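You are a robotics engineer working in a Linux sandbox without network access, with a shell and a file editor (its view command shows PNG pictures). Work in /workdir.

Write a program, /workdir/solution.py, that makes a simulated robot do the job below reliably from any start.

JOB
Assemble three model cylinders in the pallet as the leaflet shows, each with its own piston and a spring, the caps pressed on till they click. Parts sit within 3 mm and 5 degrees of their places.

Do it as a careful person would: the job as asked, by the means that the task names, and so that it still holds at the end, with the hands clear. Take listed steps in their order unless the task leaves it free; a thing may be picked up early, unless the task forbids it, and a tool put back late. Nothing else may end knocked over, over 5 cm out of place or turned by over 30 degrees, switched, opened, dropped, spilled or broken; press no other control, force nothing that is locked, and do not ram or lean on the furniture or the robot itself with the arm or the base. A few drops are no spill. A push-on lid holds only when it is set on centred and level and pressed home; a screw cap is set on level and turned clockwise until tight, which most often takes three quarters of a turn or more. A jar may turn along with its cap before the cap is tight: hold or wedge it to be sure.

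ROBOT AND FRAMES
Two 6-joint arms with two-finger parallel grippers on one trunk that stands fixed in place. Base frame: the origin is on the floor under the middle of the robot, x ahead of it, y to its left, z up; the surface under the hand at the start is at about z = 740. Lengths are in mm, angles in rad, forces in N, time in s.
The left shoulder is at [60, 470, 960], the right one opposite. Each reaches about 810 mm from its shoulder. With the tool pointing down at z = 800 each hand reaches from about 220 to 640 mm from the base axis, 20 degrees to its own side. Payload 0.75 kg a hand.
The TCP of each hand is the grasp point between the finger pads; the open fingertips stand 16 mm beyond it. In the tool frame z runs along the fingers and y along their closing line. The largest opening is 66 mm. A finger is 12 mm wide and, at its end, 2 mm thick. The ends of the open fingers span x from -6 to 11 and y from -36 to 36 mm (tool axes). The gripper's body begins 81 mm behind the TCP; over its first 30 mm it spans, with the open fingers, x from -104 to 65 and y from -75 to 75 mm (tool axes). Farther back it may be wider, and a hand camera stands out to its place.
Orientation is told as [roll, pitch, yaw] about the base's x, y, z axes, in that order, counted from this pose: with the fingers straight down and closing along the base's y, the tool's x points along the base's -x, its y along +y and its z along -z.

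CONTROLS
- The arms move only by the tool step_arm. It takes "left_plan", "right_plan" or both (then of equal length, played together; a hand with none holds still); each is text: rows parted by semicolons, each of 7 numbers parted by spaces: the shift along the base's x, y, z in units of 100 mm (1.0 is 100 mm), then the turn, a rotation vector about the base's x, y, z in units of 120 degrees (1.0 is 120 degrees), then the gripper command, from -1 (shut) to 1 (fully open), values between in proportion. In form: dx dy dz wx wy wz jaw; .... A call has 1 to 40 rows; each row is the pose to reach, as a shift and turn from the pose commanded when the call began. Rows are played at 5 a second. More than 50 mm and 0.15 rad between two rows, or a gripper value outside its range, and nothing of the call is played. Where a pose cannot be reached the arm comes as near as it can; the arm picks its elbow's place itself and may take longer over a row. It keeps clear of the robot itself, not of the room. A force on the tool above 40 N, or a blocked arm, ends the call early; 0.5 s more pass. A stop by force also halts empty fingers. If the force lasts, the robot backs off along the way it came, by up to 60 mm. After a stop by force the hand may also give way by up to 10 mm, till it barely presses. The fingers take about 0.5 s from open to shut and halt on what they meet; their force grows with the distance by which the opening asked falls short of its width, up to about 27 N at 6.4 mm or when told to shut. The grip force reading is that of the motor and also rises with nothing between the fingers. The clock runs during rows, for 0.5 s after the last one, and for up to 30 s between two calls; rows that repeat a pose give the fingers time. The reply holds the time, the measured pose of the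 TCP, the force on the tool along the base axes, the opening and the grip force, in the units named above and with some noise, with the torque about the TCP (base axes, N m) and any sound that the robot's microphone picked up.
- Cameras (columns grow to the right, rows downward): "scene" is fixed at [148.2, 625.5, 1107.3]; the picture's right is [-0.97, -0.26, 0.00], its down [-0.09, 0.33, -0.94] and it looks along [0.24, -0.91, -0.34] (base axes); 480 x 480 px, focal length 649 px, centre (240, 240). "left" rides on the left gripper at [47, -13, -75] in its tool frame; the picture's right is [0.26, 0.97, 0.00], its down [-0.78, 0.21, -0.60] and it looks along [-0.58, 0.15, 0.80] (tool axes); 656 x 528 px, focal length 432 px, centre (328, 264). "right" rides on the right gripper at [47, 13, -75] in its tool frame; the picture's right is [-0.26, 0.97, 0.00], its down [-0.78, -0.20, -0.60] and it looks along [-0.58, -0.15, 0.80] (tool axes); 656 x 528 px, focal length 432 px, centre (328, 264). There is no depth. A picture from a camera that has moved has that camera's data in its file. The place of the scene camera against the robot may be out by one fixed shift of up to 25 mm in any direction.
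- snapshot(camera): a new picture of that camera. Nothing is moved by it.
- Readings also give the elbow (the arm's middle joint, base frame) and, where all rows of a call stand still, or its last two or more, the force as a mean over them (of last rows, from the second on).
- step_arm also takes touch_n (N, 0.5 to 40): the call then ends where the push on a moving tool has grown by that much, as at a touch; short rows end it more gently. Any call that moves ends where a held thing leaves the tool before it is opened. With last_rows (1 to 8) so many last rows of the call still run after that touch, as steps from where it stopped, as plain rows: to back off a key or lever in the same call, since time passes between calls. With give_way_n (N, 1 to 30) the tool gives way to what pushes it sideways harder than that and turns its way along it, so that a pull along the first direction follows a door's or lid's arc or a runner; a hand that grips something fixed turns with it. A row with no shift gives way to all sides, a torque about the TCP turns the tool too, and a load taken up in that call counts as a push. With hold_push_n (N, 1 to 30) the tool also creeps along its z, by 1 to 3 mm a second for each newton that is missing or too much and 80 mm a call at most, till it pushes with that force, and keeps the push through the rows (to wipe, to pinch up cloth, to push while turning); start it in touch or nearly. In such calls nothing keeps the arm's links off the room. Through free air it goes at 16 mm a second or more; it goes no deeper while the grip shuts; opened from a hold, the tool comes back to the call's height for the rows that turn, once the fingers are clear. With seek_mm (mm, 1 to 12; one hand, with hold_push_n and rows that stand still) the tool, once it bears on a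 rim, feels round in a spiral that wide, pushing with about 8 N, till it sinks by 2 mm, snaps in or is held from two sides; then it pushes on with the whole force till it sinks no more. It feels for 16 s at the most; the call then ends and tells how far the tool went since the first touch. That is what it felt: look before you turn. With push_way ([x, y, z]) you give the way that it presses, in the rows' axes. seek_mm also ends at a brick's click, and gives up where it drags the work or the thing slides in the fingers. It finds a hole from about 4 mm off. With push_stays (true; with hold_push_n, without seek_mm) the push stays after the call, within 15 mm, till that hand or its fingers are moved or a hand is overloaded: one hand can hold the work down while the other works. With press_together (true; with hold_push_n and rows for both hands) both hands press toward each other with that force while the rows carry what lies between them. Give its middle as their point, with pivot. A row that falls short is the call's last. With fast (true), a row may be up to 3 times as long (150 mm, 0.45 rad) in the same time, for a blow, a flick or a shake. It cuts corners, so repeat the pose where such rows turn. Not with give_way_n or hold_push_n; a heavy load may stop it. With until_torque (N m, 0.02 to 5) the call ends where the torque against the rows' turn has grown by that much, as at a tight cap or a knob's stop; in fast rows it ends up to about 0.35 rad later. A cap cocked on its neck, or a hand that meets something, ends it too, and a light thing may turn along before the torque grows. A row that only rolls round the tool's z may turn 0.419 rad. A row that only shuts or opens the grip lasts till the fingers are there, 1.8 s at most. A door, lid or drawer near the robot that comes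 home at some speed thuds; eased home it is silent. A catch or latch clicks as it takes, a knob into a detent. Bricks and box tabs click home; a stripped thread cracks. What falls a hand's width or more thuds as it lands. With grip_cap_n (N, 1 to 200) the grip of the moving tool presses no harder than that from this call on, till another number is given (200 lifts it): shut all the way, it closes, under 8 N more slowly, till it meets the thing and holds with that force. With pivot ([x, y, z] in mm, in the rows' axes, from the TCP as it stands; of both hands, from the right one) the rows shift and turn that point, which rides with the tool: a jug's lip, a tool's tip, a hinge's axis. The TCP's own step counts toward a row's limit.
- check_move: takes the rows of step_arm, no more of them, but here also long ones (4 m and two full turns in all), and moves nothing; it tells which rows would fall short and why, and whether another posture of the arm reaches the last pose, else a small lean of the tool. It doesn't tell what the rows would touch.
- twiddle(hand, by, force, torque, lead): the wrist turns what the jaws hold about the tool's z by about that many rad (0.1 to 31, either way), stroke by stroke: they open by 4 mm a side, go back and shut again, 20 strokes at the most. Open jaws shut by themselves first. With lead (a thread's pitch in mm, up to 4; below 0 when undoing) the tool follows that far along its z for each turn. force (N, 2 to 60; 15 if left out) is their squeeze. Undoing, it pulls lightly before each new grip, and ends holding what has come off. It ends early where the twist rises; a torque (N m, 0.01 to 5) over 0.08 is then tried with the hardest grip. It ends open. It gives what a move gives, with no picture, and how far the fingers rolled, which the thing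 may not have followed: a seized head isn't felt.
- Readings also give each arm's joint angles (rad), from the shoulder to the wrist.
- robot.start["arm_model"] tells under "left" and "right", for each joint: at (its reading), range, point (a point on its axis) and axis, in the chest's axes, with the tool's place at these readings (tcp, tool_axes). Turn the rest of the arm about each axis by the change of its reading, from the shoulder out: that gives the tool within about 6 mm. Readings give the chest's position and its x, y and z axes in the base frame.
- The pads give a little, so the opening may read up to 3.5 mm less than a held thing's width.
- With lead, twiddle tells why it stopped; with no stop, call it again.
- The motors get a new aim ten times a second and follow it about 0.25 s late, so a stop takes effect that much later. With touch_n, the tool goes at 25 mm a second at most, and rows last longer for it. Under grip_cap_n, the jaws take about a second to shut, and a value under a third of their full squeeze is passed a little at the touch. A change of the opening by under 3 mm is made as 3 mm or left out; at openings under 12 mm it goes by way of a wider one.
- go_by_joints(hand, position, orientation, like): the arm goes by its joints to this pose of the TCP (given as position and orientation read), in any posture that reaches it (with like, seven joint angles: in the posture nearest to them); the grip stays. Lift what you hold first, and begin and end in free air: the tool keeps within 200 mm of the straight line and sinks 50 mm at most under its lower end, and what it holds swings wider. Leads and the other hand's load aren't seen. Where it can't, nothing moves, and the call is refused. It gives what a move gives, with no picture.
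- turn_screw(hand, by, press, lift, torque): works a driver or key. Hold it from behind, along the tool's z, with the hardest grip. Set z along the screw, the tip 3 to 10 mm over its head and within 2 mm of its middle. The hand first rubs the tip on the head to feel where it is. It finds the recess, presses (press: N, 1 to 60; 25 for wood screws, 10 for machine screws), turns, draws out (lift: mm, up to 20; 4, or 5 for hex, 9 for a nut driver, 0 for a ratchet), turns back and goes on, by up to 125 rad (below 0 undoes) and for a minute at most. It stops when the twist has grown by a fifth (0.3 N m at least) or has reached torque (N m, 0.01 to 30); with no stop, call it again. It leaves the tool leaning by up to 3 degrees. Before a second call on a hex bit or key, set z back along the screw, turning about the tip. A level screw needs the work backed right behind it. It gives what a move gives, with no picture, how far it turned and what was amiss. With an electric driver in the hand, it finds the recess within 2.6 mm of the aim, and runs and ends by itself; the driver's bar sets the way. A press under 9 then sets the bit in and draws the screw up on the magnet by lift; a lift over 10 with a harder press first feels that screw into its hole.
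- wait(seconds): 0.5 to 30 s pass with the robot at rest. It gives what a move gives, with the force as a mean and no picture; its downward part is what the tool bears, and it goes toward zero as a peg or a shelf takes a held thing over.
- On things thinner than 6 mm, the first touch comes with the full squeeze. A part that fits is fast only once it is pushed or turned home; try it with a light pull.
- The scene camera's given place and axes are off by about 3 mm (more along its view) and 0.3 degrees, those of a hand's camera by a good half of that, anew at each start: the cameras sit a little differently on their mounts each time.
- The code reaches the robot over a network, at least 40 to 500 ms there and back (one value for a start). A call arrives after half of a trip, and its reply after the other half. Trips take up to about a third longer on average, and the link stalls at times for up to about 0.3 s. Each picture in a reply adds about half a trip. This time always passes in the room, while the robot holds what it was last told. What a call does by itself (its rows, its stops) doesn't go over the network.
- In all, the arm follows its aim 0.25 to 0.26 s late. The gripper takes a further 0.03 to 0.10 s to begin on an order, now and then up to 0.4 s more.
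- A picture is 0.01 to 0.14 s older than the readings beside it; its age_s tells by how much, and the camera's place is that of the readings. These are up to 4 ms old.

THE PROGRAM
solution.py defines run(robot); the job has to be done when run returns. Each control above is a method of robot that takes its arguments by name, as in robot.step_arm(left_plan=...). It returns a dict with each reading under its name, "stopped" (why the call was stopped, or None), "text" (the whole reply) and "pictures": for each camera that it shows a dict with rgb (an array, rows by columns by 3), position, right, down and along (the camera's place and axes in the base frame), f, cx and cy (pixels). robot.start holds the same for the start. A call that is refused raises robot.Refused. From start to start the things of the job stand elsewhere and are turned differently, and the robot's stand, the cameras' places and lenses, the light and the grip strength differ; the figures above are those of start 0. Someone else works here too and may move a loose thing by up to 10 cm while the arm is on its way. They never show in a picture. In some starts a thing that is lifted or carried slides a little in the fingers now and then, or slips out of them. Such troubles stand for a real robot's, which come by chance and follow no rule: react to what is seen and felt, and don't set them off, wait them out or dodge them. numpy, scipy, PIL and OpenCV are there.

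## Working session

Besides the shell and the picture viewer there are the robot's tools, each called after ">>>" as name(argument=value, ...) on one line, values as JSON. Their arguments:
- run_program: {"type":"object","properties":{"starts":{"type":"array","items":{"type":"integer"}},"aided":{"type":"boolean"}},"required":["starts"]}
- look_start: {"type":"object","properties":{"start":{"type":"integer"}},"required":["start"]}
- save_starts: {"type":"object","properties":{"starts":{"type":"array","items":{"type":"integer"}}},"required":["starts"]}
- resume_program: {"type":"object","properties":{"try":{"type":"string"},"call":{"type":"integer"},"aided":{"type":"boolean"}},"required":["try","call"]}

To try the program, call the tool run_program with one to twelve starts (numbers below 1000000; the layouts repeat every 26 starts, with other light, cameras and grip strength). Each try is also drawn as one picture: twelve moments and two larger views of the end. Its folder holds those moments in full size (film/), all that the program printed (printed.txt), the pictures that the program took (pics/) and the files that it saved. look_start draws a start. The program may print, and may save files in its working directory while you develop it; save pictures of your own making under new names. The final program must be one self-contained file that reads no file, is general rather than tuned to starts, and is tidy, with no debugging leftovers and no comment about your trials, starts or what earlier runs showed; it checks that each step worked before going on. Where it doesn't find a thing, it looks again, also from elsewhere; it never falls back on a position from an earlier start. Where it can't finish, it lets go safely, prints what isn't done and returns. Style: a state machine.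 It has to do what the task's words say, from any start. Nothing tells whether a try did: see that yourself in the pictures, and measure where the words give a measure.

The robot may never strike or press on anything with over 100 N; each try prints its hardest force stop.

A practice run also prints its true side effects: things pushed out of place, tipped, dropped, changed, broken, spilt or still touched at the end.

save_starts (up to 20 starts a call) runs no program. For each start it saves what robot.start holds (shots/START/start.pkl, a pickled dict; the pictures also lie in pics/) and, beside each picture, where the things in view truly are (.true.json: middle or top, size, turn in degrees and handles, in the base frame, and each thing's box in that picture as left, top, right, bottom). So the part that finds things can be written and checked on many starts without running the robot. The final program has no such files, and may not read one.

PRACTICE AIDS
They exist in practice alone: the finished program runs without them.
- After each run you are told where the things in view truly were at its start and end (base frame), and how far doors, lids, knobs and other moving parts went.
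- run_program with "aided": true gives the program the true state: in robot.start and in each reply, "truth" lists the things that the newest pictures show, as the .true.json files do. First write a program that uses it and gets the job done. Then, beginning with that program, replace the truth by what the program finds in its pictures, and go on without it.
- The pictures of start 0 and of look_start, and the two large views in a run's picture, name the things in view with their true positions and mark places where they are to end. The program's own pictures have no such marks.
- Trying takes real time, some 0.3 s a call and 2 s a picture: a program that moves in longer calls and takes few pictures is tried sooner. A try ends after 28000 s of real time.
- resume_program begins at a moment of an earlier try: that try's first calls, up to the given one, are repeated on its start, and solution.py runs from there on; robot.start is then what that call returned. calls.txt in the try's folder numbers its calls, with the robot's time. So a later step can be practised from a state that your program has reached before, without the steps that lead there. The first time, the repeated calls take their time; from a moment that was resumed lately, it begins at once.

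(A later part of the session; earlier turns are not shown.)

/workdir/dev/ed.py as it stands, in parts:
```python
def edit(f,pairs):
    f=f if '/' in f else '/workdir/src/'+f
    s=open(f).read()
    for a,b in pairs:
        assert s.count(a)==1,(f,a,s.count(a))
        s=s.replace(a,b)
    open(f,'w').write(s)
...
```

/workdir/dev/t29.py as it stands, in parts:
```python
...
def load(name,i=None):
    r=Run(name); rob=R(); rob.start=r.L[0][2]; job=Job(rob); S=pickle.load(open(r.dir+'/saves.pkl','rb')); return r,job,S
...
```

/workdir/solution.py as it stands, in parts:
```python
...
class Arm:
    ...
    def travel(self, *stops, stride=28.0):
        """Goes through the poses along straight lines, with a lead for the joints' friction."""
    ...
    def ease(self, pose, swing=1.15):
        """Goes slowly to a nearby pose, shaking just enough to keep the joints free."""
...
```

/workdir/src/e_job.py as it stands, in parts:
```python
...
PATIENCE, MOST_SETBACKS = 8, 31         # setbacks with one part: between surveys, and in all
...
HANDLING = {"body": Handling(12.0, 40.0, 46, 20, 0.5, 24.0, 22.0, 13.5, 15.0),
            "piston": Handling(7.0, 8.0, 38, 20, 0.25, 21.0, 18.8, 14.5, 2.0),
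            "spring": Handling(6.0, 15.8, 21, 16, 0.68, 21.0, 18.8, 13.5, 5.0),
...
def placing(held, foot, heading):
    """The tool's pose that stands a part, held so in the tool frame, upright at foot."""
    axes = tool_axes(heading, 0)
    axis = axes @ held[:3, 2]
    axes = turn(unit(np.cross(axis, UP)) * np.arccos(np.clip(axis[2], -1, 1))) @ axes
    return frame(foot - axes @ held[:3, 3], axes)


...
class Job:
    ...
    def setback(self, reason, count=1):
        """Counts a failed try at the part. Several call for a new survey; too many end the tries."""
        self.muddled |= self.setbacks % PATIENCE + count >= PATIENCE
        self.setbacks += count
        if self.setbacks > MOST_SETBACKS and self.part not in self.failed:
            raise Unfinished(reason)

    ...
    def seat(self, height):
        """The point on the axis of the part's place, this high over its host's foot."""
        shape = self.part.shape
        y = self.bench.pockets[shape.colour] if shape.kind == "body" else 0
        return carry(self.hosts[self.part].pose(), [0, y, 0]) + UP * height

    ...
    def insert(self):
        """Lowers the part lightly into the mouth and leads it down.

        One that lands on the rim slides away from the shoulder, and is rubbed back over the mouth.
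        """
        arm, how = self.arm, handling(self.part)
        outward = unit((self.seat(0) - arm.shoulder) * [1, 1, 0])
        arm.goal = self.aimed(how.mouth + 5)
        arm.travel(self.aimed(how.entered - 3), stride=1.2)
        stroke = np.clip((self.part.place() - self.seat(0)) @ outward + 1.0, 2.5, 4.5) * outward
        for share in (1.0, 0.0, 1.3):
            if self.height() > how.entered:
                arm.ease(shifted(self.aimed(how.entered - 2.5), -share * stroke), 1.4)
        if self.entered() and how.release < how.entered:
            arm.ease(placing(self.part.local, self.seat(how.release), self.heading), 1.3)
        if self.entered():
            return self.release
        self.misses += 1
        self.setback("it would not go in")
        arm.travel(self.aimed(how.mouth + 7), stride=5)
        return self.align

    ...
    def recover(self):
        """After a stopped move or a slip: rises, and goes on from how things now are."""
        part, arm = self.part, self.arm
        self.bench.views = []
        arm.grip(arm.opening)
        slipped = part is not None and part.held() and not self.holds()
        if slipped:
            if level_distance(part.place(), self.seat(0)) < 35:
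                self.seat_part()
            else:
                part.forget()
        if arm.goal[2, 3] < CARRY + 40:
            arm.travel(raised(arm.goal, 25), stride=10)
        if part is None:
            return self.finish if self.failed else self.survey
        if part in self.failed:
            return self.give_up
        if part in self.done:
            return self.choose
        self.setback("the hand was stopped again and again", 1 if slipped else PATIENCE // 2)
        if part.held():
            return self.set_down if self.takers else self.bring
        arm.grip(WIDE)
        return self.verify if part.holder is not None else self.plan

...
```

```bash
cd /workdir && cp dev/solution_028.py solution.py && cat > dev/t49.py <<'E'
import pickle,glob,sys,numpy as np
np.set_printoptions(suppress=True,precision=1,linewidth=200)
A=[]
for d in sorted(glob.glob('/workdir/runs/%s*'%sys.argv[1])):
    R=pickle.load(open(d+'/R.pkl','rb')); A+=R
    for key in sorted({(r[0],r[2]) for r in R}):
        S=[r for r in R if (r[0],r[2])==key]
        print(d[-5:],key,S[0][1],'tries',len(S),'not in',sum(r[4]<0 for r in S),' | '.join('v%d '%v+' '.join('%.0f>%.0f'%(r[6],r[9]) for r in S if r[4]==v) for v in range(4)))
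for v in range(4):
    S=np.array([r[5:] for r in A if r[4]==v]); print(v,len(S),'mean h0 true0 tilt0 h1 true1 tilt1 lat',np.nanmean(S,0),'rejected',((S[:,3]>18.8)|(S[:,6]>3)).sum(),'truly>20',(S[:,4]>20).sum(),'accepted but >20',((S[:,3]<=18.8)&(S[:,6]<3)&(S[:,4]>20)).sum())
S=np.array([r[5:7] for r in A]); 
for lo,hi in((0,16),(16,17),(17,18),(18,18.8),(18.8,20),(20,30)): print(lo,hi,np.sort(S[(S[:,0]>lo)&(S[:,0]<=hi),1]))
E
python3 dev/t49.py 030
```

```text
t1376 ('left', False) 653 tries 13 not in 1 v0 16>18 16>22 16>22 | v1 20>12 18>18 16>16 | v2 18>16 18>20 18>22 | v3 18>18 16>18 20>18
t1376 ('left', True) 598 tries 13 not in 1 v0 16>18 18>18 14>14 | v1 18>16 16>12 16>14 | v2 18>16 18>22 18>18 | v3 18>14 10>14 16>16
t1687 ('left', False) 657 tries 15 not in 3 v0 20>18 20>16 18>16 | v1 20>16 20>20 18>18 | v2 20>16 18>20 16>20 | v3 16>18 18>20 18>20
t1687 ('left', True) 602 tries 13 not in 1 v0 16>14 18>16 14>10 | v1 18>16 14>14 16>12 | v2 16>18 18>16 16>14 | v3 18>16 14>14 14>14
t2107 ('right', False) 441 tries 13 not in 1 v0 20>16 18>16 16>16 | v1 18>16 18>16 18>16 | v2 20>18 18>18 16>16 | v3 18>18 18>16 18>16
t2107 ('right', True) 489 tries 13 not in 1 v0 18>16 20>16 20>18 | v1 18>18 18>18 18>18 | v2 20>18 18>18 18>18 | v3 18>16 20>18 18>18
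t4014 ('left', True) 657 tries 15 not in 3 v0 18>12 16>14 18>14 | v1 18>18 16>18 18>22 | v2 18>18 14>16 14>16 | v3 16>18 18>16 14>18
t4014 ('right', False) 554 tries 20 not in 8 v0 16>16 18>16 14>12 | v1 18>16 18>16 16>14 | v2 16>18 16>16 14>14 | v3 18>16 16>16 14>14
0 24 mean h0 true0 tilt0 h1 true1 tilt1 lat [16.9 17.2  1.9 15.7 16.   2.   1.1] rejected 2 truly>20 2 accepted but >20 0
1 24 mean h0 true0 tilt0 h1 true1 tilt1 lat [17.3 17.6  2.  16.  16.3  2.   0.9] rejected 1 truly>20 1 accepted but >20 0
2 24 mean h0 true0 tilt0 h1 true1 tilt1 lat [16.9 17.2  1.9 17.5 17.8  2.   1.4] rejected 4 truly>20 4 accepted but >20 0
3 24 mean h0 true0 tilt0 h1 true1 tilt1 lat [16.5 16.8  2.2 16.3 16.5  2.3  0.8] rejected 0 truly>20 0 accepted but >20 0
0 16 [10.5 13.5 13.5 13.5 13.5 13.5 13.5 14.5 14.5 15.5 15.5 15.5 16.5 16.5 16.5 16.5 16.5 16.5 16.5 17.5]
16 17 [13.5 13.5 14.5 15.5 15.5 16.5 16.5 16.5 16.5 16.5 16.5 16.5 17.5 17.5 17.5 17.5 17.5 17.5 17.5 18.5 18.5 18.5 18.5]
17 18 [14.5 15.5 16.5 16.5 16.5 16.5 16.5 17.5 17.5 17.5 17.5 17.5 17.5 17.5 17.5 17.5 17.5 17.5 17.5 17.5 17.5 17.5 17.5 18.5 18.5 18.5 18.5 18.5 18.5 18.5 18.5 18.5 18.5 18.5 18.5 18.5 18.5 19.5 19.5
 19.5 19.5]
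18 18.8 [15.5 16.5 17.5 17.5 17.5 17.5 17.5 17.5 18.5 18.5 18.5 18.5 19.5 19.5 19.5 19.5 19.5 19.5 20.5 20.5 20.5]
18.8 20 [17.5 19.5]
20 30 [17.5 21.5 21.5 21.5 21.5 21.5 21.5 21.5]
```

```bash
cd /workdir && python3 - <<'E'
import sys; sys.path.insert(0,'dev')
from ed import *
edit('e_job.py',[('''            arm.ease(placing(self.part.local, self.seat(how.release), self.heading), 1.3)
''','''            down = placing(self.part.local, self.seat(how.release), self.heading)
            if self.part.shape.kind == "piston":    # a shake could lift its thin disc out again
                arm.travel(down, stride=1.2)
            else:
                arm.ease(down, 1.3)
'''),
('0.25, 21.0, 18.8, 14.5, 2.0)','0.25, 21.0, 18.8, 13.5, 2.0)'),
('''        self.setback("the hand was stopped again and again", 1 if slipped else PATIENCE // 2)
''','''        if slipped:
            self.setback("it slips out of the fingers again and again")
        else:
            self.setback("the hand was stopped again and again", PATIENCE // 2)
''')])
E
grep -n "\.release" src/e_job.py; dev/build.sh; cp solution.py dev/solution_031.py; diff dev/solution_028.py solution.py
```

```text
244:        foot = self.seat(handling(self.part).release)
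606:        if self.entered() and how.release < how.entered:
607:            down = placing(self.part.local, self.seat(how.release), self.heading)
613:            return self.release
640:        return -4 < off[2] < max(2.5, how.release + 3 - how.home) and np.hypot(*off[:2]) < 4.5
2140 solution.py
1402c1402
<             "piston": Handling(7.0, 8.0, 38, 20, 0.25, 21.0, 18.8, 14.5, 2.0),
---
>             "piston": Handling(7.0, 8.0, 38, 20, 0.25, 21.0, 18.8, 13.5, 2.0),
1986c1986,1990
<             arm.ease(placing(self.part.local, self.seat(how.release), self.heading), 1.3)
---
>             down = placing(self.part.local, self.seat(how.release), self.heading)
>             if self.part.shape.kind == "piston":    # a shake could lift its thin disc out again
>                 arm.travel(down, stride=1.2)
>             else:
>                 arm.ease(down, 1.3)
2100c2104,2107
<         self.setback("the hand was stopped again and again", 1 if slipped else PATIENCE // 2)
---
>         if slipped:
>             self.setback("it slips out of the fingers again and again")
>         else:
>             self.setback("the hand was stopped again and again", PATIENCE // 2)
```

>>> run_program(starts=[3011,3012,3013,3014,3015,3016,3017,3018], aided=false)

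```text
start 3011: the program ran to its end; ended at 1236 s after 358 calls; force stops 0; side effects: none; picture: runs/031_start3011/film.png
truly, at the start (base frame, mm): wide-bore body middle [407.0, 48.0, 757.0], turned 92.0 degrees; wide piston middle [338.0, 101.0, 754.0], turned 92.0 degrees; return spring middle [338.0, -440.0, 751.0], turned 90.0 degrees; narrow-bore body middle [404.0, 158.0, 757.0], turned 92.0 degrees; narrow piston middle [364.0, 52.0, 754.0], turned -116.0 degrees; return spring middle [334.0, -355.0, 751.0], turned 2.0 degrees; wide-bore body middle [405.0, 103.0, 757.0], turned 92.0 degrees; wide piston middle [332.0, 140.0, 754.0], turned -103.0 degrees; return spring middle [338.0, -385.0, 751.0], turned 90.0 degrees; cylinder cap middle [405.0, -385.0, 759.0], turned 90.0 degrees; cylinder cap middle [405.0, -440.0, 759.0], turned 90.0 degrees; cylinder cap middle [405.0, -330.0, 759.0], turned 90.0 degrees; blue parts tray middle [373.0, 102.0, 746.0], turned -88.0 degrees; assembly pallet middle [378.0, -140.0, 752.0], turned -90.0 degrees; upper coils middle [334.0, -355.0, 759.0], slid to 0.0 (shut 0.0, open 8.0); upper coils middle [338.0, -385.0, 759.0], slid to 0.0 (shut 0.0, open 8.0)
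truly, at the end (base frame, mm): wide-bore body middle [378.0, -77.0, 767.0], turned 84.0 degrees; wide piston middle [378.0, -204.0, 766.0], turned 73.0 degrees; narrow-bore body middle [377.0, -140.0, 767.0], turned 7.0 degrees; narrow piston middle [377.0, -141.0, 766.0], turned -145.0 degrees; wide-bore body middle [378.0, -204.0, 767.0], turned 57.0 degrees; wide piston middle [378.0, -77.0, 766.0], turned -111.0 degrees; cylinder cap middle [378.0, -77.0, 781.0], turned 145.0 degrees; cylinder cap middle [378.0, -204.0, 781.0], turned 121.0 degrees; cylinder cap middle [377.0, -140.0, 781.0], turned 98.0 degrees; green parts tray middle [372.0, -385.0, 749.0], turned -90.0 degrees; orange t-shirt middle [502.0, 391.0, 780.0], its own corners (two of the hem, then the upper outer ends) [[546.0, 332.0, 745.0], [498.0, 368.0, 745.0], [509.0, 490.0, 745.0], [585.0, 352.0, 745.0]], the middle of its top edge [495.0, 416.0, 801.0], 17% lying open; shirt basket middle [500.0, 395.0, 765.0], turned -90.0 degrees; blue t-shirt middle [502.0, -669.0, 780.0], its own corners (two of the hem, then the upper outer ends) [[546.0, -728.0, 745.0], [498.0, -692.0, 745.0], [509.0, -570.0, 745.0], [585.0, -708.0, 745.0]], the middle of its top edge [495.0, -644.0, 801.0], 17% lying open; shirt basket middle [500.0, -665.0, 765.0], turned -90.0 degrees; assembly pallet middle [378.0, -140.0, 752.0], turned -90.0 degrees; blue parts tray middle [373.0, 102.0, 746.0], turned -88.0 degrees
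truly, parts that move: upper coils slides from 0 (shut) to 8 (open) mm: 0 at the start, 0 to 2.5 on the way, 2.4 at the end
All three cylinders are assembled.

start 3012: the program ran to its end; ended at 1434 s after 378 calls; force stops 0; side effects: none; picture: runs/031_start3012/film.png
truly, at the start (base frame, mm): wide-bore body middle [405.0, 50.0, 757.0], turned 90.0 degrees; wide piston middle [338.0, 105.0, 754.0], turned 90.0 degrees; return spring middle [357.0, -421.0, 751.0], turned -59.0 degrees; narrow-bore body middle [405.0, 160.0, 757.0], turned 90.0 degrees; narrow piston middle [338.0, 50.0, 754.0], turned 90.0 degrees; return spring middle [338.0, -330.0, 751.0], turned 90.0 degrees; wide-bore body middle [405.0, 105.0, 757.0], turned 90.0 degrees; wide piston middle [338.0, 160.0, 754.0], turned 90.0 degrees; return spring middle [346.0, -367.0, 751.0], turned -113.0 degrees; cylinder cap middle [405.0, -385.0, 759.0], turned 90.0 degrees; cylinder cap middle [405.0, -440.0, 759.0], turned 90.0 degrees; cylinder cap middle [405.0, -330.0, 759.0], turned 90.0 degrees; blue parts tray middle [373.0, 105.0, 746.0], turned -90.0 degrees; assembly pallet middle [378.0, -140.0, 752.0], turned -90.0 degrees; upper coils middle [338.0, -330.0, 759.0], slid to 0.0 (shut 0.0, open 8.0); upper coils middle [346.0, -367.0, 759.0], slid to 0.0 (shut 0.0, open 8.0)
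truly, at the end (base frame, mm): wide-bore body middle [378.0, -76.0, 767.0], turned 86.0 degrees; wide piston middle [377.0, -76.0, 766.0], turned 83.0 degrees; return spring middle [378.0, -76.0, 765.0], turned -17.0 degrees; narrow-bore body middle [378.0, -140.0, 767.0], turned -12.0 degrees; narrow piston middle [378.0, -140.0, 766.0], turned 76.0 degrees; return spring middle [379.0, -204.0, 765.0], turned 102.0 degrees; wide-bore body middle [377.0, -204.0, 767.0], turned 57.0 degrees; wide piston middle [378.0, -204.0, 766.0], turned -3.0 degrees; return spring middle [378.0, -140.0, 765.0], turned -87.0 degrees; cylinder cap middle [378.0, -76.0, 781.0], turned 143.0 degrees; cylinder cap middle [378.0, -140.0, 781.0], turned 130.0 degrees; cylinder cap middle [377.0, -204.0, 781.0], turned 92.0 degrees; green parts tray middle [372.0, -385.0, 749.0], turned -90.0 degrees; orange t-shirt middle [502.0, 391.0, 780.0], its own corners (two of the hem, then the upper outer ends) [[546.0, 332.0, 745.0], [498.0, 368.0, 745.0], [509.0, 490.0, 745.0], [585.0, 352.0, 745.0]], the middle of its top edge [495.0, 416.0, 801.0], 17% lying open; shirt basket middle [500.0, 395.0, 765.0], turned -90.0 degrees; upper coils middle [379.0, -204.0, 771.0], slid to 2.4 (shut 0.0, open 8.0)
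truly, parts that move: upper coils slides from 0 (shut) to 8 (open) mm: 0 at the start, 0 to 2.5 on the way, 2.4 at the end
All three cylinders are assembled.

start 3013: the program ran to its end; ended at 1251 s after 359 calls; force stops 0; side effects: none; picture: runs/031_start3013/film.png
truly, at the start (base frame, mm): wide-bore body middle [416.0, 151.0, 757.0], turned 92.0 degrees; wide piston middle [347.0, 204.0, 754.0], turned 92.0 degrees; return spring middle [338.0, -340.0, 751.0], turned 90.0 degrees; narrow-bore body middle [412.0, 261.0, 757.0], turned 92.0 degrees; narrow piston middle [349.0, 149.0, 754.0], turned 92.0 degrees; return spring middle [338.0, -230.0, 751.0], turned 90.0 degrees; wide-bore body middle [414.0, 206.0, 757.0], turned 92.0 degrees; wide piston middle [345.0, 259.0, 754.0], turned 92.0 degrees; return spring middle [338.0, -285.0, 751.0], turned 90.0 degrees; cylinder cap middle [405.0, -285.0, 759.0], turned 90.0 degrees; cylinder cap middle [405.0, -340.0, 759.0], turned 90.0 degrees; cylinder cap middle [405.0, -230.0, 759.0], turned 90.0 degrees; blue parts tray middle [382.0, 205.0, 746.0], turned -88.0 degrees; assembly pallet middle [378.0, -40.0, 752.0], turned -90.0 degrees; upper coils middle [338.0, -230.0, 759.0], slid to 0.0 (shut 0.0, open 8.0); upper coils middle [338.0, -285.0, 759.0], slid to 0.0 (shut 0.0, open 8.0)
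truly, at the end (base frame, mm): wide-bore body middle [378.0, 24.0, 767.0], turned 84.0 degrees; narrow-bore body middle [378.0, -40.0, 767.0], turned 66.0 degrees; wide-bore body middle [378.0, -105.0, 767.0], turned 84.0 degrees; wide piston middle [378.0, -104.0, 766.0], turned 56.0 degrees; cylinder cap middle [378.0, 24.0, 781.0], turned 119.0 degrees; cylinder cap middle [378.0, -105.0, 781.0], turned 117.0 degrees; cylinder cap middle [378.0, -40.0, 781.0], turned 109.0 degrees; green parts tray middle [372.0, -286.0, 749.0], turned -90.0 degrees; blue t-shirt middle [502.0, -569.0, 780.0], its own corners (two of the hem, then the upper outer ends) [[546.0, -628.0, 745.0], [498.0, -592.0, 745.0], [509.0, -470.0, 745.0], [585.0, -608.0, 745.0]], the middle of its top edge [495.0, -544.0, 801.0], 17% lying open; shirt basket middle [500.0, -565.0, 765.0], turned -90.0 degrees; blue parts tray middle [382.0, 205.0, 746.0], turned -88.0 degrees; assembly pallet middle [378.0, -40.0, 752.0], turned -90.0 degrees; leaflet middle [615.0, -90.0, 873.0], turned -89.0 degrees; folded blue t-shirt middle [753.0, -533.0, 771.0], turned -89.0 degrees
truly, parts that move: upper coils slides from 0 (shut) to 8 (open) mm: 0 at the start, 0 to 2.5 on the way, 2.4 at the end
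All three cylinders are assembled.

start 3014: the program ran to its end; ended at 1287 s after 353 calls; force stops 0; side effects: none; picture: runs/031_start3014/film.png
truly, at the start (base frame, mm): wide-bore body middle [405.0, 150.0, 757.0], turned 90.0 degrees; wide piston middle [338.0, 205.0, 754.0], turned 90.0 degrees; return spring middle [355.0, -343.0, 751.0], turned 91.0 degrees; narrow-bore body middle [405.0, 260.0, 757.0], turned 90.0 degrees; narrow piston middle [338.0, 150.0, 754.0], turned 90.0 degrees; return spring middle [346.0, -255.0, 751.0], turned -36.0 degrees; wide-bore body middle [405.0, 205.0, 757.0], turned 90.0 degrees; wide piston middle [338.0, 260.0, 754.0], turned 90.0 degrees; return spring middle [355.0, -288.0, 751.0], turned 91.0 degrees; cylinder cap middle [422.0, -287.0, 759.0], turned 91.0 degrees; cylinder cap middle [422.0, -342.0, 759.0], turned 91.0 degrees; cylinder cap middle [421.0, -232.0, 759.0], turned 91.0 degrees; blue parts tray middle [373.0, 205.0, 746.0], turned -90.0 degrees; orange t-shirt middle [502.0, 491.0, 780.0], its own corners (two of the hem, then the upper outer ends) [[546.0, 432.0, 745.0], [498.0, 468.0, 745.0], [509.0, 590.0, 745.0], [585.0, 452.0, 745.0]], the middle of its top edge [495.0, 516.0, 801.0], 17% lying open; assembly pallet middle [378.0, -40.0, 752.0], turned -90.0 degrees; shirt basket middle [500.0, 495.0, 765.0], turned -90.0 degrees
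truly, at the end (base frame, mm): wide-bore body middle [378.0, 24.0, 767.0], turned 78.0 degrees; narrow-bore body middle [377.0, -40.0, 767.0], turned 60.0 degrees; wide-bore body middle [378.0, -105.0, 767.0], turned 86.0 degrees; wide piston middle [378.0, -104.0, 766.0], turned 40.0 degrees; cylinder cap middle [377.0, -40.0, 781.0], turned 102.0 degrees; cylinder cap middle [378.0, -105.0, 781.0], turned 119.0 degrees; cylinder cap middle [378.0, 24.0, 781.0], turned 113.0 degrees; green parts tray middle [389.0, -288.0, 749.0], turned -89.0 degrees; blue t-shirt middle [502.0, -569.0, 780.0], its own corners (two of the hem, then the upper outer ends) [[546.0, -628.0, 745.0], [498.0, -592.0, 745.0], [509.0, -470.0, 745.0], [585.0, -608.0, 745.0]], the middle of its top edge [495.0, -544.0, 801.0], 17% lying open; shirt basket middle [500.0, -565.0, 765.0], turned -90.0 degrees; blue parts tray middle [373.0, 205.0, 746.0], turned -90.0 degrees; assembly pallet middle [378.0, -40.0, 752.0], turned -90.0 degrees; folded blue t-shirt middle [753.0, -533.0, 771.0], turned -89.0 degrees
truly, parts that move: upper coils slides from 0 (shut) to 8 (open) mm: 0 at the start, 0 to 2.5 on the way, 2.4 at the end
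All three cylinders are assembled.

start 3015: the program ran to its end; ended at 1546 s after 429 calls; force stops 0; side effects: none; picture: runs/031_start3015/film.png
truly, at the start (base frame, mm): wide-bore body middle [405.0, 50.0, 757.0], turned 90.0 degrees; wide piston middle [333.0, 86.0, 754.0], turned -30.0 degrees; return spring middle [355.0, -428.0, 751.0], turned -64.0 degrees; narrow-bore body middle [405.0, 160.0, 757.0], turned 90.0 degrees; narrow piston middle [338.0, 50.0, 754.0], turned 90.0 degrees; return spring middle [338.0, -330.0, 751.0], turned 90.0 degrees; wide-bore body middle [405.0, 105.0, 757.0], turned 90.0 degrees; wide piston middle [338.0, 160.0, 754.0], turned 90.0 degrees; return spring middle [338.0, -385.0, 751.0], turned 90.0 degrees; cylinder cap middle [405.0, -385.0, 759.0], turned 90.0 degrees; cylinder cap middle [405.0, -440.0, 759.0], turned 90.0 degrees; cylinder cap middle [405.0, -330.0, 759.0], turned 90.0 degrees; blue parts tray middle [373.0, 105.0, 746.0], turned -90.0 degrees; assembly pallet middle [378.0, -140.0, 752.0], turned -90.0 degrees; upper coils middle [338.0, -330.0, 759.0], slid to 0.0 (shut 0.0, open 8.0); upper coils middle [338.0, -385.0, 759.0], slid to 0.0 (shut 0.0, open 8.0)
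truly, at the end (base frame, mm): wide-bore body middle [378.0, -76.0, 767.0], turned 79.0 degrees; wide piston middle [377.0, -76.0, 766.0], turned -49.0 degrees; return spring middle [378.0, -205.0, 765.0], turned -32.0 degrees; narrow-bore body middle [378.0, -140.0, 767.0], turned -10.0 degrees; narrow piston middle [378.0, -140.0, 766.0], turned 80.0 degrees; return spring middle [378.0, -140.0, 765.0], turned 109.0 degrees; wide-bore body middle [378.0, -204.0, 767.0], turned 56.0 degrees; wide piston middle [378.0, -204.0, 766.0], turned -5.0 degrees; return spring middle [377.0, -77.0, 771.0], turned 47.0 degrees; cylinder cap middle [378.0, -76.0, 781.0], turned 149.0 degrees; cylinder cap middle [378.0, -204.0, 781.0], turned 124.0 degrees; cylinder cap middle [378.0, -140.0, 781.0], turned 93.0 degrees; green parts tray middle [373.0, -385.0, 749.0], turned -90.0 degrees; orange t-shirt middle [502.0, 391.0, 780.0], its own corners (two of the hem, then the upper outer ends) [[546.0, 332.0, 745.0], [498.0, 368.0, 745.0], [508.0, 490.0, 745.0], [585.0, 352.0, 745.0]], the middle of its top edge [495.0, 416.0, 801.0], 17% lying open; shirt basket middle [500.0, 395.0, 765.0], turned -90.0 degrees; upper coils middle [378.0, -205.0, 771.0], slid to 2.4 (shut 0.0, open 8.0)
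truly, parts that move: upper coils slides from 0 (shut) to 8 (open) mm: 0 at the start, 0 to 2.5 on the way, 2.4 at the end
All three cylinders are assembled.

start 3016: the program ran to its end; ended at 1275 s after 384 calls; force stops 0; side effects: none; picture: runs/031_start3016/film.png
truly, at the start (base frame, mm): wide-bore body middle [405.0, 50.0, 757.0], turned 90.0 degrees; wide piston middle [327.0, 114.0, 754.0], turned -178.0 degrees; narrow-bore body middle [405.0, 160.0, 757.0], turned 90.0 degrees; narrow piston middle [338.0, 50.0, 754.0], turned 90.0 degrees; return spring middle [338.0, -330.0, 751.0], turned 90.0 degrees; wide-bore body middle [405.0, 105.0, 757.0], turned 90.0 degrees; wide piston middle [338.0, 160.0, 754.0], turned 90.0 degrees; return spring middle [338.0, -385.0, 751.0], turned 90.0 degrees; cylinder cap middle [405.0, -385.0, 759.0], turned 90.0 degrees; cylinder cap middle [405.0, -440.0, 759.0], turned 90.0 degrees; cylinder cap middle [405.0, -330.0, 759.0], turned 90.0 degrees; assembly pallet middle [378.0, -140.0, 752.0], turned -90.0 degrees; upper coils middle [338.0, -330.0, 759.0], slid to 0.0 (shut 0.0, open 8.0); leaflet middle [612.0, -139.0, 873.0], turned -97.0 degrees; upper coils middle [338.0, -385.0, 759.0], slid to 0.0 (shut 0.0, open 8.0); green parts tray middle [373.0, -385.0, 749.0], turned -90.0 degrees
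truly, at the end (base frame, mm): wide-bore body middle [378.0, -76.0, 767.0], turned 81.0 degrees; wide piston middle [378.0, -76.0, 766.0], turned 174.0 degrees; return spring middle [380.0, -74.0, 765.0], turned 132.0 degrees; narrow-bore body middle [378.0, -140.0, 767.0], turned 12.0 degrees; narrow piston middle [378.0, -141.0, 766.0], turned 80.0 degrees; return spring middle [379.0, -205.0, 765.0], turned 101.0 degrees; wide-bore body middle [378.0, -204.0, 767.0], turned 54.0 degrees; wide piston middle [378.0, -204.0, 766.0], turned 5.0 degrees; return spring middle [378.0, -140.0, 765.0], turned 117.0 degrees; cylinder cap middle [378.0, -140.0, 781.0], turned 141.0 degrees; cylinder cap middle [378.0, -204.0, 781.0], turned 123.0 degrees; cylinder cap middle [378.0, -76.0, 781.0], turned 101.0 degrees; green parts tray middle [371.0, -384.0, 749.0], turned -90.0 degrees; shirt basket middle [500.0, 395.0, 765.0], turned -90.0 degrees; upper coils middle [379.0, -205.0, 771.0], slid to 2.4 (shut 0.0, open 8.0); blue t-shirt middle [502.0, -669.0, 780.0], its own corners (two of the hem, then the upper outer ends) [[547.0, -728.0, 745.0], [499.0, -692.0, 745.0], [509.0, -570.0, 745.0], [585.0, -708.0, 745.0]], the middle of its top edge [495.0, -644.0, 801.0], 17% lying open
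truly, parts that move: upper coils slides from 0 (shut) to 8 (open) mm: 0 at the start, 0 to 2.5 on the way, 2.4 at the end
All three cylinders are assembled.

start 3017: the program ran to its end; ended at 1343 s after 383 calls; force stops 0; side effects: none; picture: runs/031_start3017/film.png
truly, at the start (base frame, mm): wide-bore body middle [407.0, 102.0, 757.0], turned 94.0 degrees; wide piston middle [336.0, 152.0, 754.0], turned 94.0 degrees; return spring middle [338.0, -390.0, 751.0], turned 90.0 degrees; narrow-bore body middle [398.0, 212.0, 757.0], turned 94.0 degrees; narrow piston middle [340.0, 97.0, 754.0], turned 94.0 degrees; return spring middle [338.0, -280.0, 751.0], turned 90.0 degrees; wide-bore body middle [403.0, 157.0, 757.0], turned 94.0 degrees; wide piston middle [332.0, 206.0, 754.0], turned 94.0 degrees; return spring middle [358.0, -344.0, 751.0], turned 11.0 degrees; cylinder cap middle [405.0, -335.0, 759.0], turned 90.0 degrees; cylinder cap middle [405.0, -390.0, 759.0], turned 90.0 degrees; cylinder cap middle [405.0, -280.0, 759.0], turned 90.0 degrees; blue parts tray middle [371.0, 154.0, 746.0], turned -86.0 degrees; assembly pallet middle [378.0, -90.0, 752.0], turned -90.0 degrees; upper coils middle [338.0, -280.0, 759.0], slid to 0.0 (shut 0.0, open 8.0); leaflet middle [585.0, -93.0, 873.0], turned -85.0 degrees
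truly, at the end (base frame, mm): wide-bore body middle [378.0, -27.0, 767.0], turned 84.0 degrees; return spring middle [378.0, -91.0, 765.0], turned 113.0 degrees; narrow-bore body middle [378.0, -91.0, 767.0], turned 60.0 degrees; return spring middle [375.0, -156.0, 765.0], turned 101.0 degrees; wide-bore body middle [378.0, -154.0, 767.0], turned -7.0 degrees; wide piston middle [377.0, -154.0, 766.0], turned -3.0 degrees; return spring middle [377.0, -26.0, 765.0], turned 43.0 degrees; cylinder cap middle [378.0, -27.0, 781.0], turned 104.0 degrees; cylinder cap middle [378.0, -154.0, 781.0], turned 124.0 degrees; cylinder cap middle [378.0, -91.0, 781.0], turned 112.0 degrees; green parts tray middle [372.0, -336.0, 749.0], turned -90.0 degrees; blue t-shirt middle [502.0, -619.0, 780.0], its own corners (two of the hem, then the upper outer ends) [[546.0, -678.0, 745.0], [498.0, -642.0, 745.0], [509.0, -520.0, 745.0], [585.0, -658.0, 745.0]], the middle of its top edge [495.0, -594.0, 801.0], 17% lying open; shirt basket middle [500.0, -615.0, 765.0], turned -90.0 degrees; upper coils middle [375.0, -156.0, 771.0], slid to 2.4 (shut 0.0, open 8.0); blue parts tray middle [371.0, 154.0, 746.0], turned -86.0 degrees; upper coils middle [378.0, -91.0, 771.0], slid to 2.5 (shut 0.0, open 8.0)
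truly, parts that move: upper coils slides from 0 (shut) to 8 (open) mm: 0 at the start, 0 to 2.5 on the way, 2.5 at the end
All three cylinders are assembled.

start 3018: the program ran to its end; ended at 1262 s after 362 calls; force stops 0; side effects: none; picture: runs/031_start3018/film.png
truly, at the start (base frame, mm): wide-bore body middle [405.0, 100.0, 757.0], turned 90.0 degrees; wide piston middle [338.0, 155.0, 754.0], turned 90.0 degrees; return spring middle [338.0, -368.0, 751.0], turned -10.0 degrees; narrow-bore body middle [405.0, 210.0, 757.0], turned 90.0 degrees; narrow piston middle [338.0, 100.0, 754.0], turned 90.0 degrees; return spring middle [338.0, -280.0, 751.0], turned 90.0 degrees; wide-bore body middle [405.0, 155.0, 757.0], turned 90.0 degrees; wide piston middle [338.0, 210.0, 754.0], turned 90.0 degrees; return spring middle [338.0, -335.0, 751.0], turned 90.0 degrees; cylinder cap middle [405.0, -335.0, 759.0], turned 90.0 degrees; cylinder cap middle [405.0, -390.0, 759.0], turned 90.0 degrees; cylinder cap middle [405.0, -280.0, 759.0], turned 90.0 degrees; blue parts tray middle [373.0, 155.0, 746.0], turned -90.0 degrees; assembly pallet middle [378.0, -90.0, 752.0], turned -90.0 degrees; orange t-shirt middle [502.0, 441.0, 780.0], its own corners (two of the hem, then the upper outer ends) [[546.0, 382.0, 745.0], [498.0, 418.0, 745.0], [508.0, 540.0, 745.0], [585.0, 402.0, 745.0]], the middle of its top edge [495.0, 466.0, 801.0], 17% lying open; upper coils middle [338.0, -280.0, 759.0], slid to 0.0 (shut 0.0, open 8.0)
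truly, at the end (base frame, mm): wide-bore body middle [378.0, -26.0, 767.0], turned 81.0 degrees; wide piston middle [377.0, -154.0, 766.0], turned 26.0 degrees; narrow-bore body middle [378.0, -90.0, 767.0], turned 64.0 degrees; narrow piston middle [378.0, -89.0, 766.0], turned 60.0 degrees; wide-bore body middle [378.0, -154.0, 767.0], turned 19.0 degrees; wide piston middle [378.0, -26.0, 766.0], turned 79.0 degrees; cylinder cap middle [378.0, -90.0, 781.0], turned 103.0 degrees; cylinder cap middle [378.0, -154.0, 781.0], turned 121.0 degrees; cylinder cap middle [378.0, -26.0, 781.0], turned 116.0 degrees; orange t-shirt middle [502.0, 441.0, 780.0], its own corners (two of the hem, then the upper outer ends) [[546.0, 382.0, 745.0], [498.0, 418.0, 745.0], [508.0, 540.0, 745.0], [585.0, 402.0, 745.0]], the middle of its top edge [495.0, 466.0, 801.0], 17% lying open; green parts tray middle [371.0, -335.0, 749.0], turned -90.0 degrees; shirt basket middle [500.0, 445.0, 765.0], turned -90.0 degrees; blue t-shirt middle [502.0, -619.0, 780.0], its own corners (two of the hem, then the upper outer ends) [[547.0, -678.0, 745.0], [499.0, -642.0, 745.0], [509.0, -520.0, 745.0], [585.0, -658.0, 745.0]], the middle of its top edge [495.0, -594.0, 801.0], 17% lying open; shirt basket middle [500.0, -615.0, 765.0], turned -90.0 degrees; blue parts tray middle [373.0, 155.0, 746.0], turned -90.0 degrees; assembly pallet middle [378.0, -90.0, 752.0], turned -90.0 degrees
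truly, parts that move: upper coils slides from 0 (shut) to 8 (open) mm: 0 at the start, 0 to 2.5 on the way, 2.4 at the end
All three cylinders are assembled.
```

```bash
cd /workdir && cmp solution.py dev/solution_031.py && echo same && python3 dev/bores.py 031 3011:378,-140 3012:378,-140 3013:378,-40 3014:378,-40 3015:378,-140 3016:378,-140 3017:378,-90 3018:378,-90; cat dev/bores.py; ls
```

```text
same
"""bores.py BATCH start:px,py ... : per run, last close view of each open bore, and the last picture"""
import sys,glob,json,numpy as np,cv2
rows=[]; S=150
for a in sys.argv[2:]:
    s,p=a.split(':'); px,py=map(float,p.split(',')); d=glob.glob('/workdir/runs/%s_start%s'%(sys.argv[1],s))[0]
    files=sorted([f for f in glob.glob(d+'/pics/*.png') if '/000_' not in f],key=lambda f:int(f.split('/')[-1].split('_')[0])); row=[]
    for y in (64,0,-64):
        c=np.array([px,py+y,778.]); got=np.zeros((S,S,3),np.uint8)
        for f in files[::-1]:
            j=json.load(open(f[:-3]+'json')); v=c-j['position']; z=v@j['along']
            if z<40 or np.linalg.norm(v)>165 or -v[2]/np.linalg.norm(v)<.62: continue
            u=np.array([j['cx']+j['f']*(v@j['right'])/z,j['cy']+j['f']*(v@j['down'])/z])
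            if abs(u[0]-328)>70 or not 60<u[1]<470: continue
            k=S/(2*30*j['f']/z); im=cv2.warpAffine(cv2.imread(f),np.array([[k,0,S/2-k*u[0]],[0,k,S/2-k*u[1]]]),(S,S),flags=cv2.INTER_AREA)
            b,g,r=np.moveaxis(im[15:-15,15:-15]+4.,2,0)
            if ((b>1.45*r)&(g>1.25*r)&(b>70)).mean()>.02: continue
            got=np.uint8(255*(im/255)**.7); cv2.putText(got,'%s #%s'%(s,f.split('/')[-1][:3]),(2,12),0,.4,(0,255,255)); break
        row.append(got)
    row.append(cv2.resize(cv2.imread(files[-1]),(186,S),interpolation=cv2.INTER_AREA)); rows.append(np.hstack(row))
if len(rows)%2: rows.append(rows[0]*0)
cv2.imwrite('/tmp/v/bores.png',np.vstack([np.hstack(rows[i:i+2]) for i in range(0,len(rows),2)]))
dev
pics
runs
shots
solution.py
src
src_v1
src_v2
src_v3
src_v4
src_v5
start0
```

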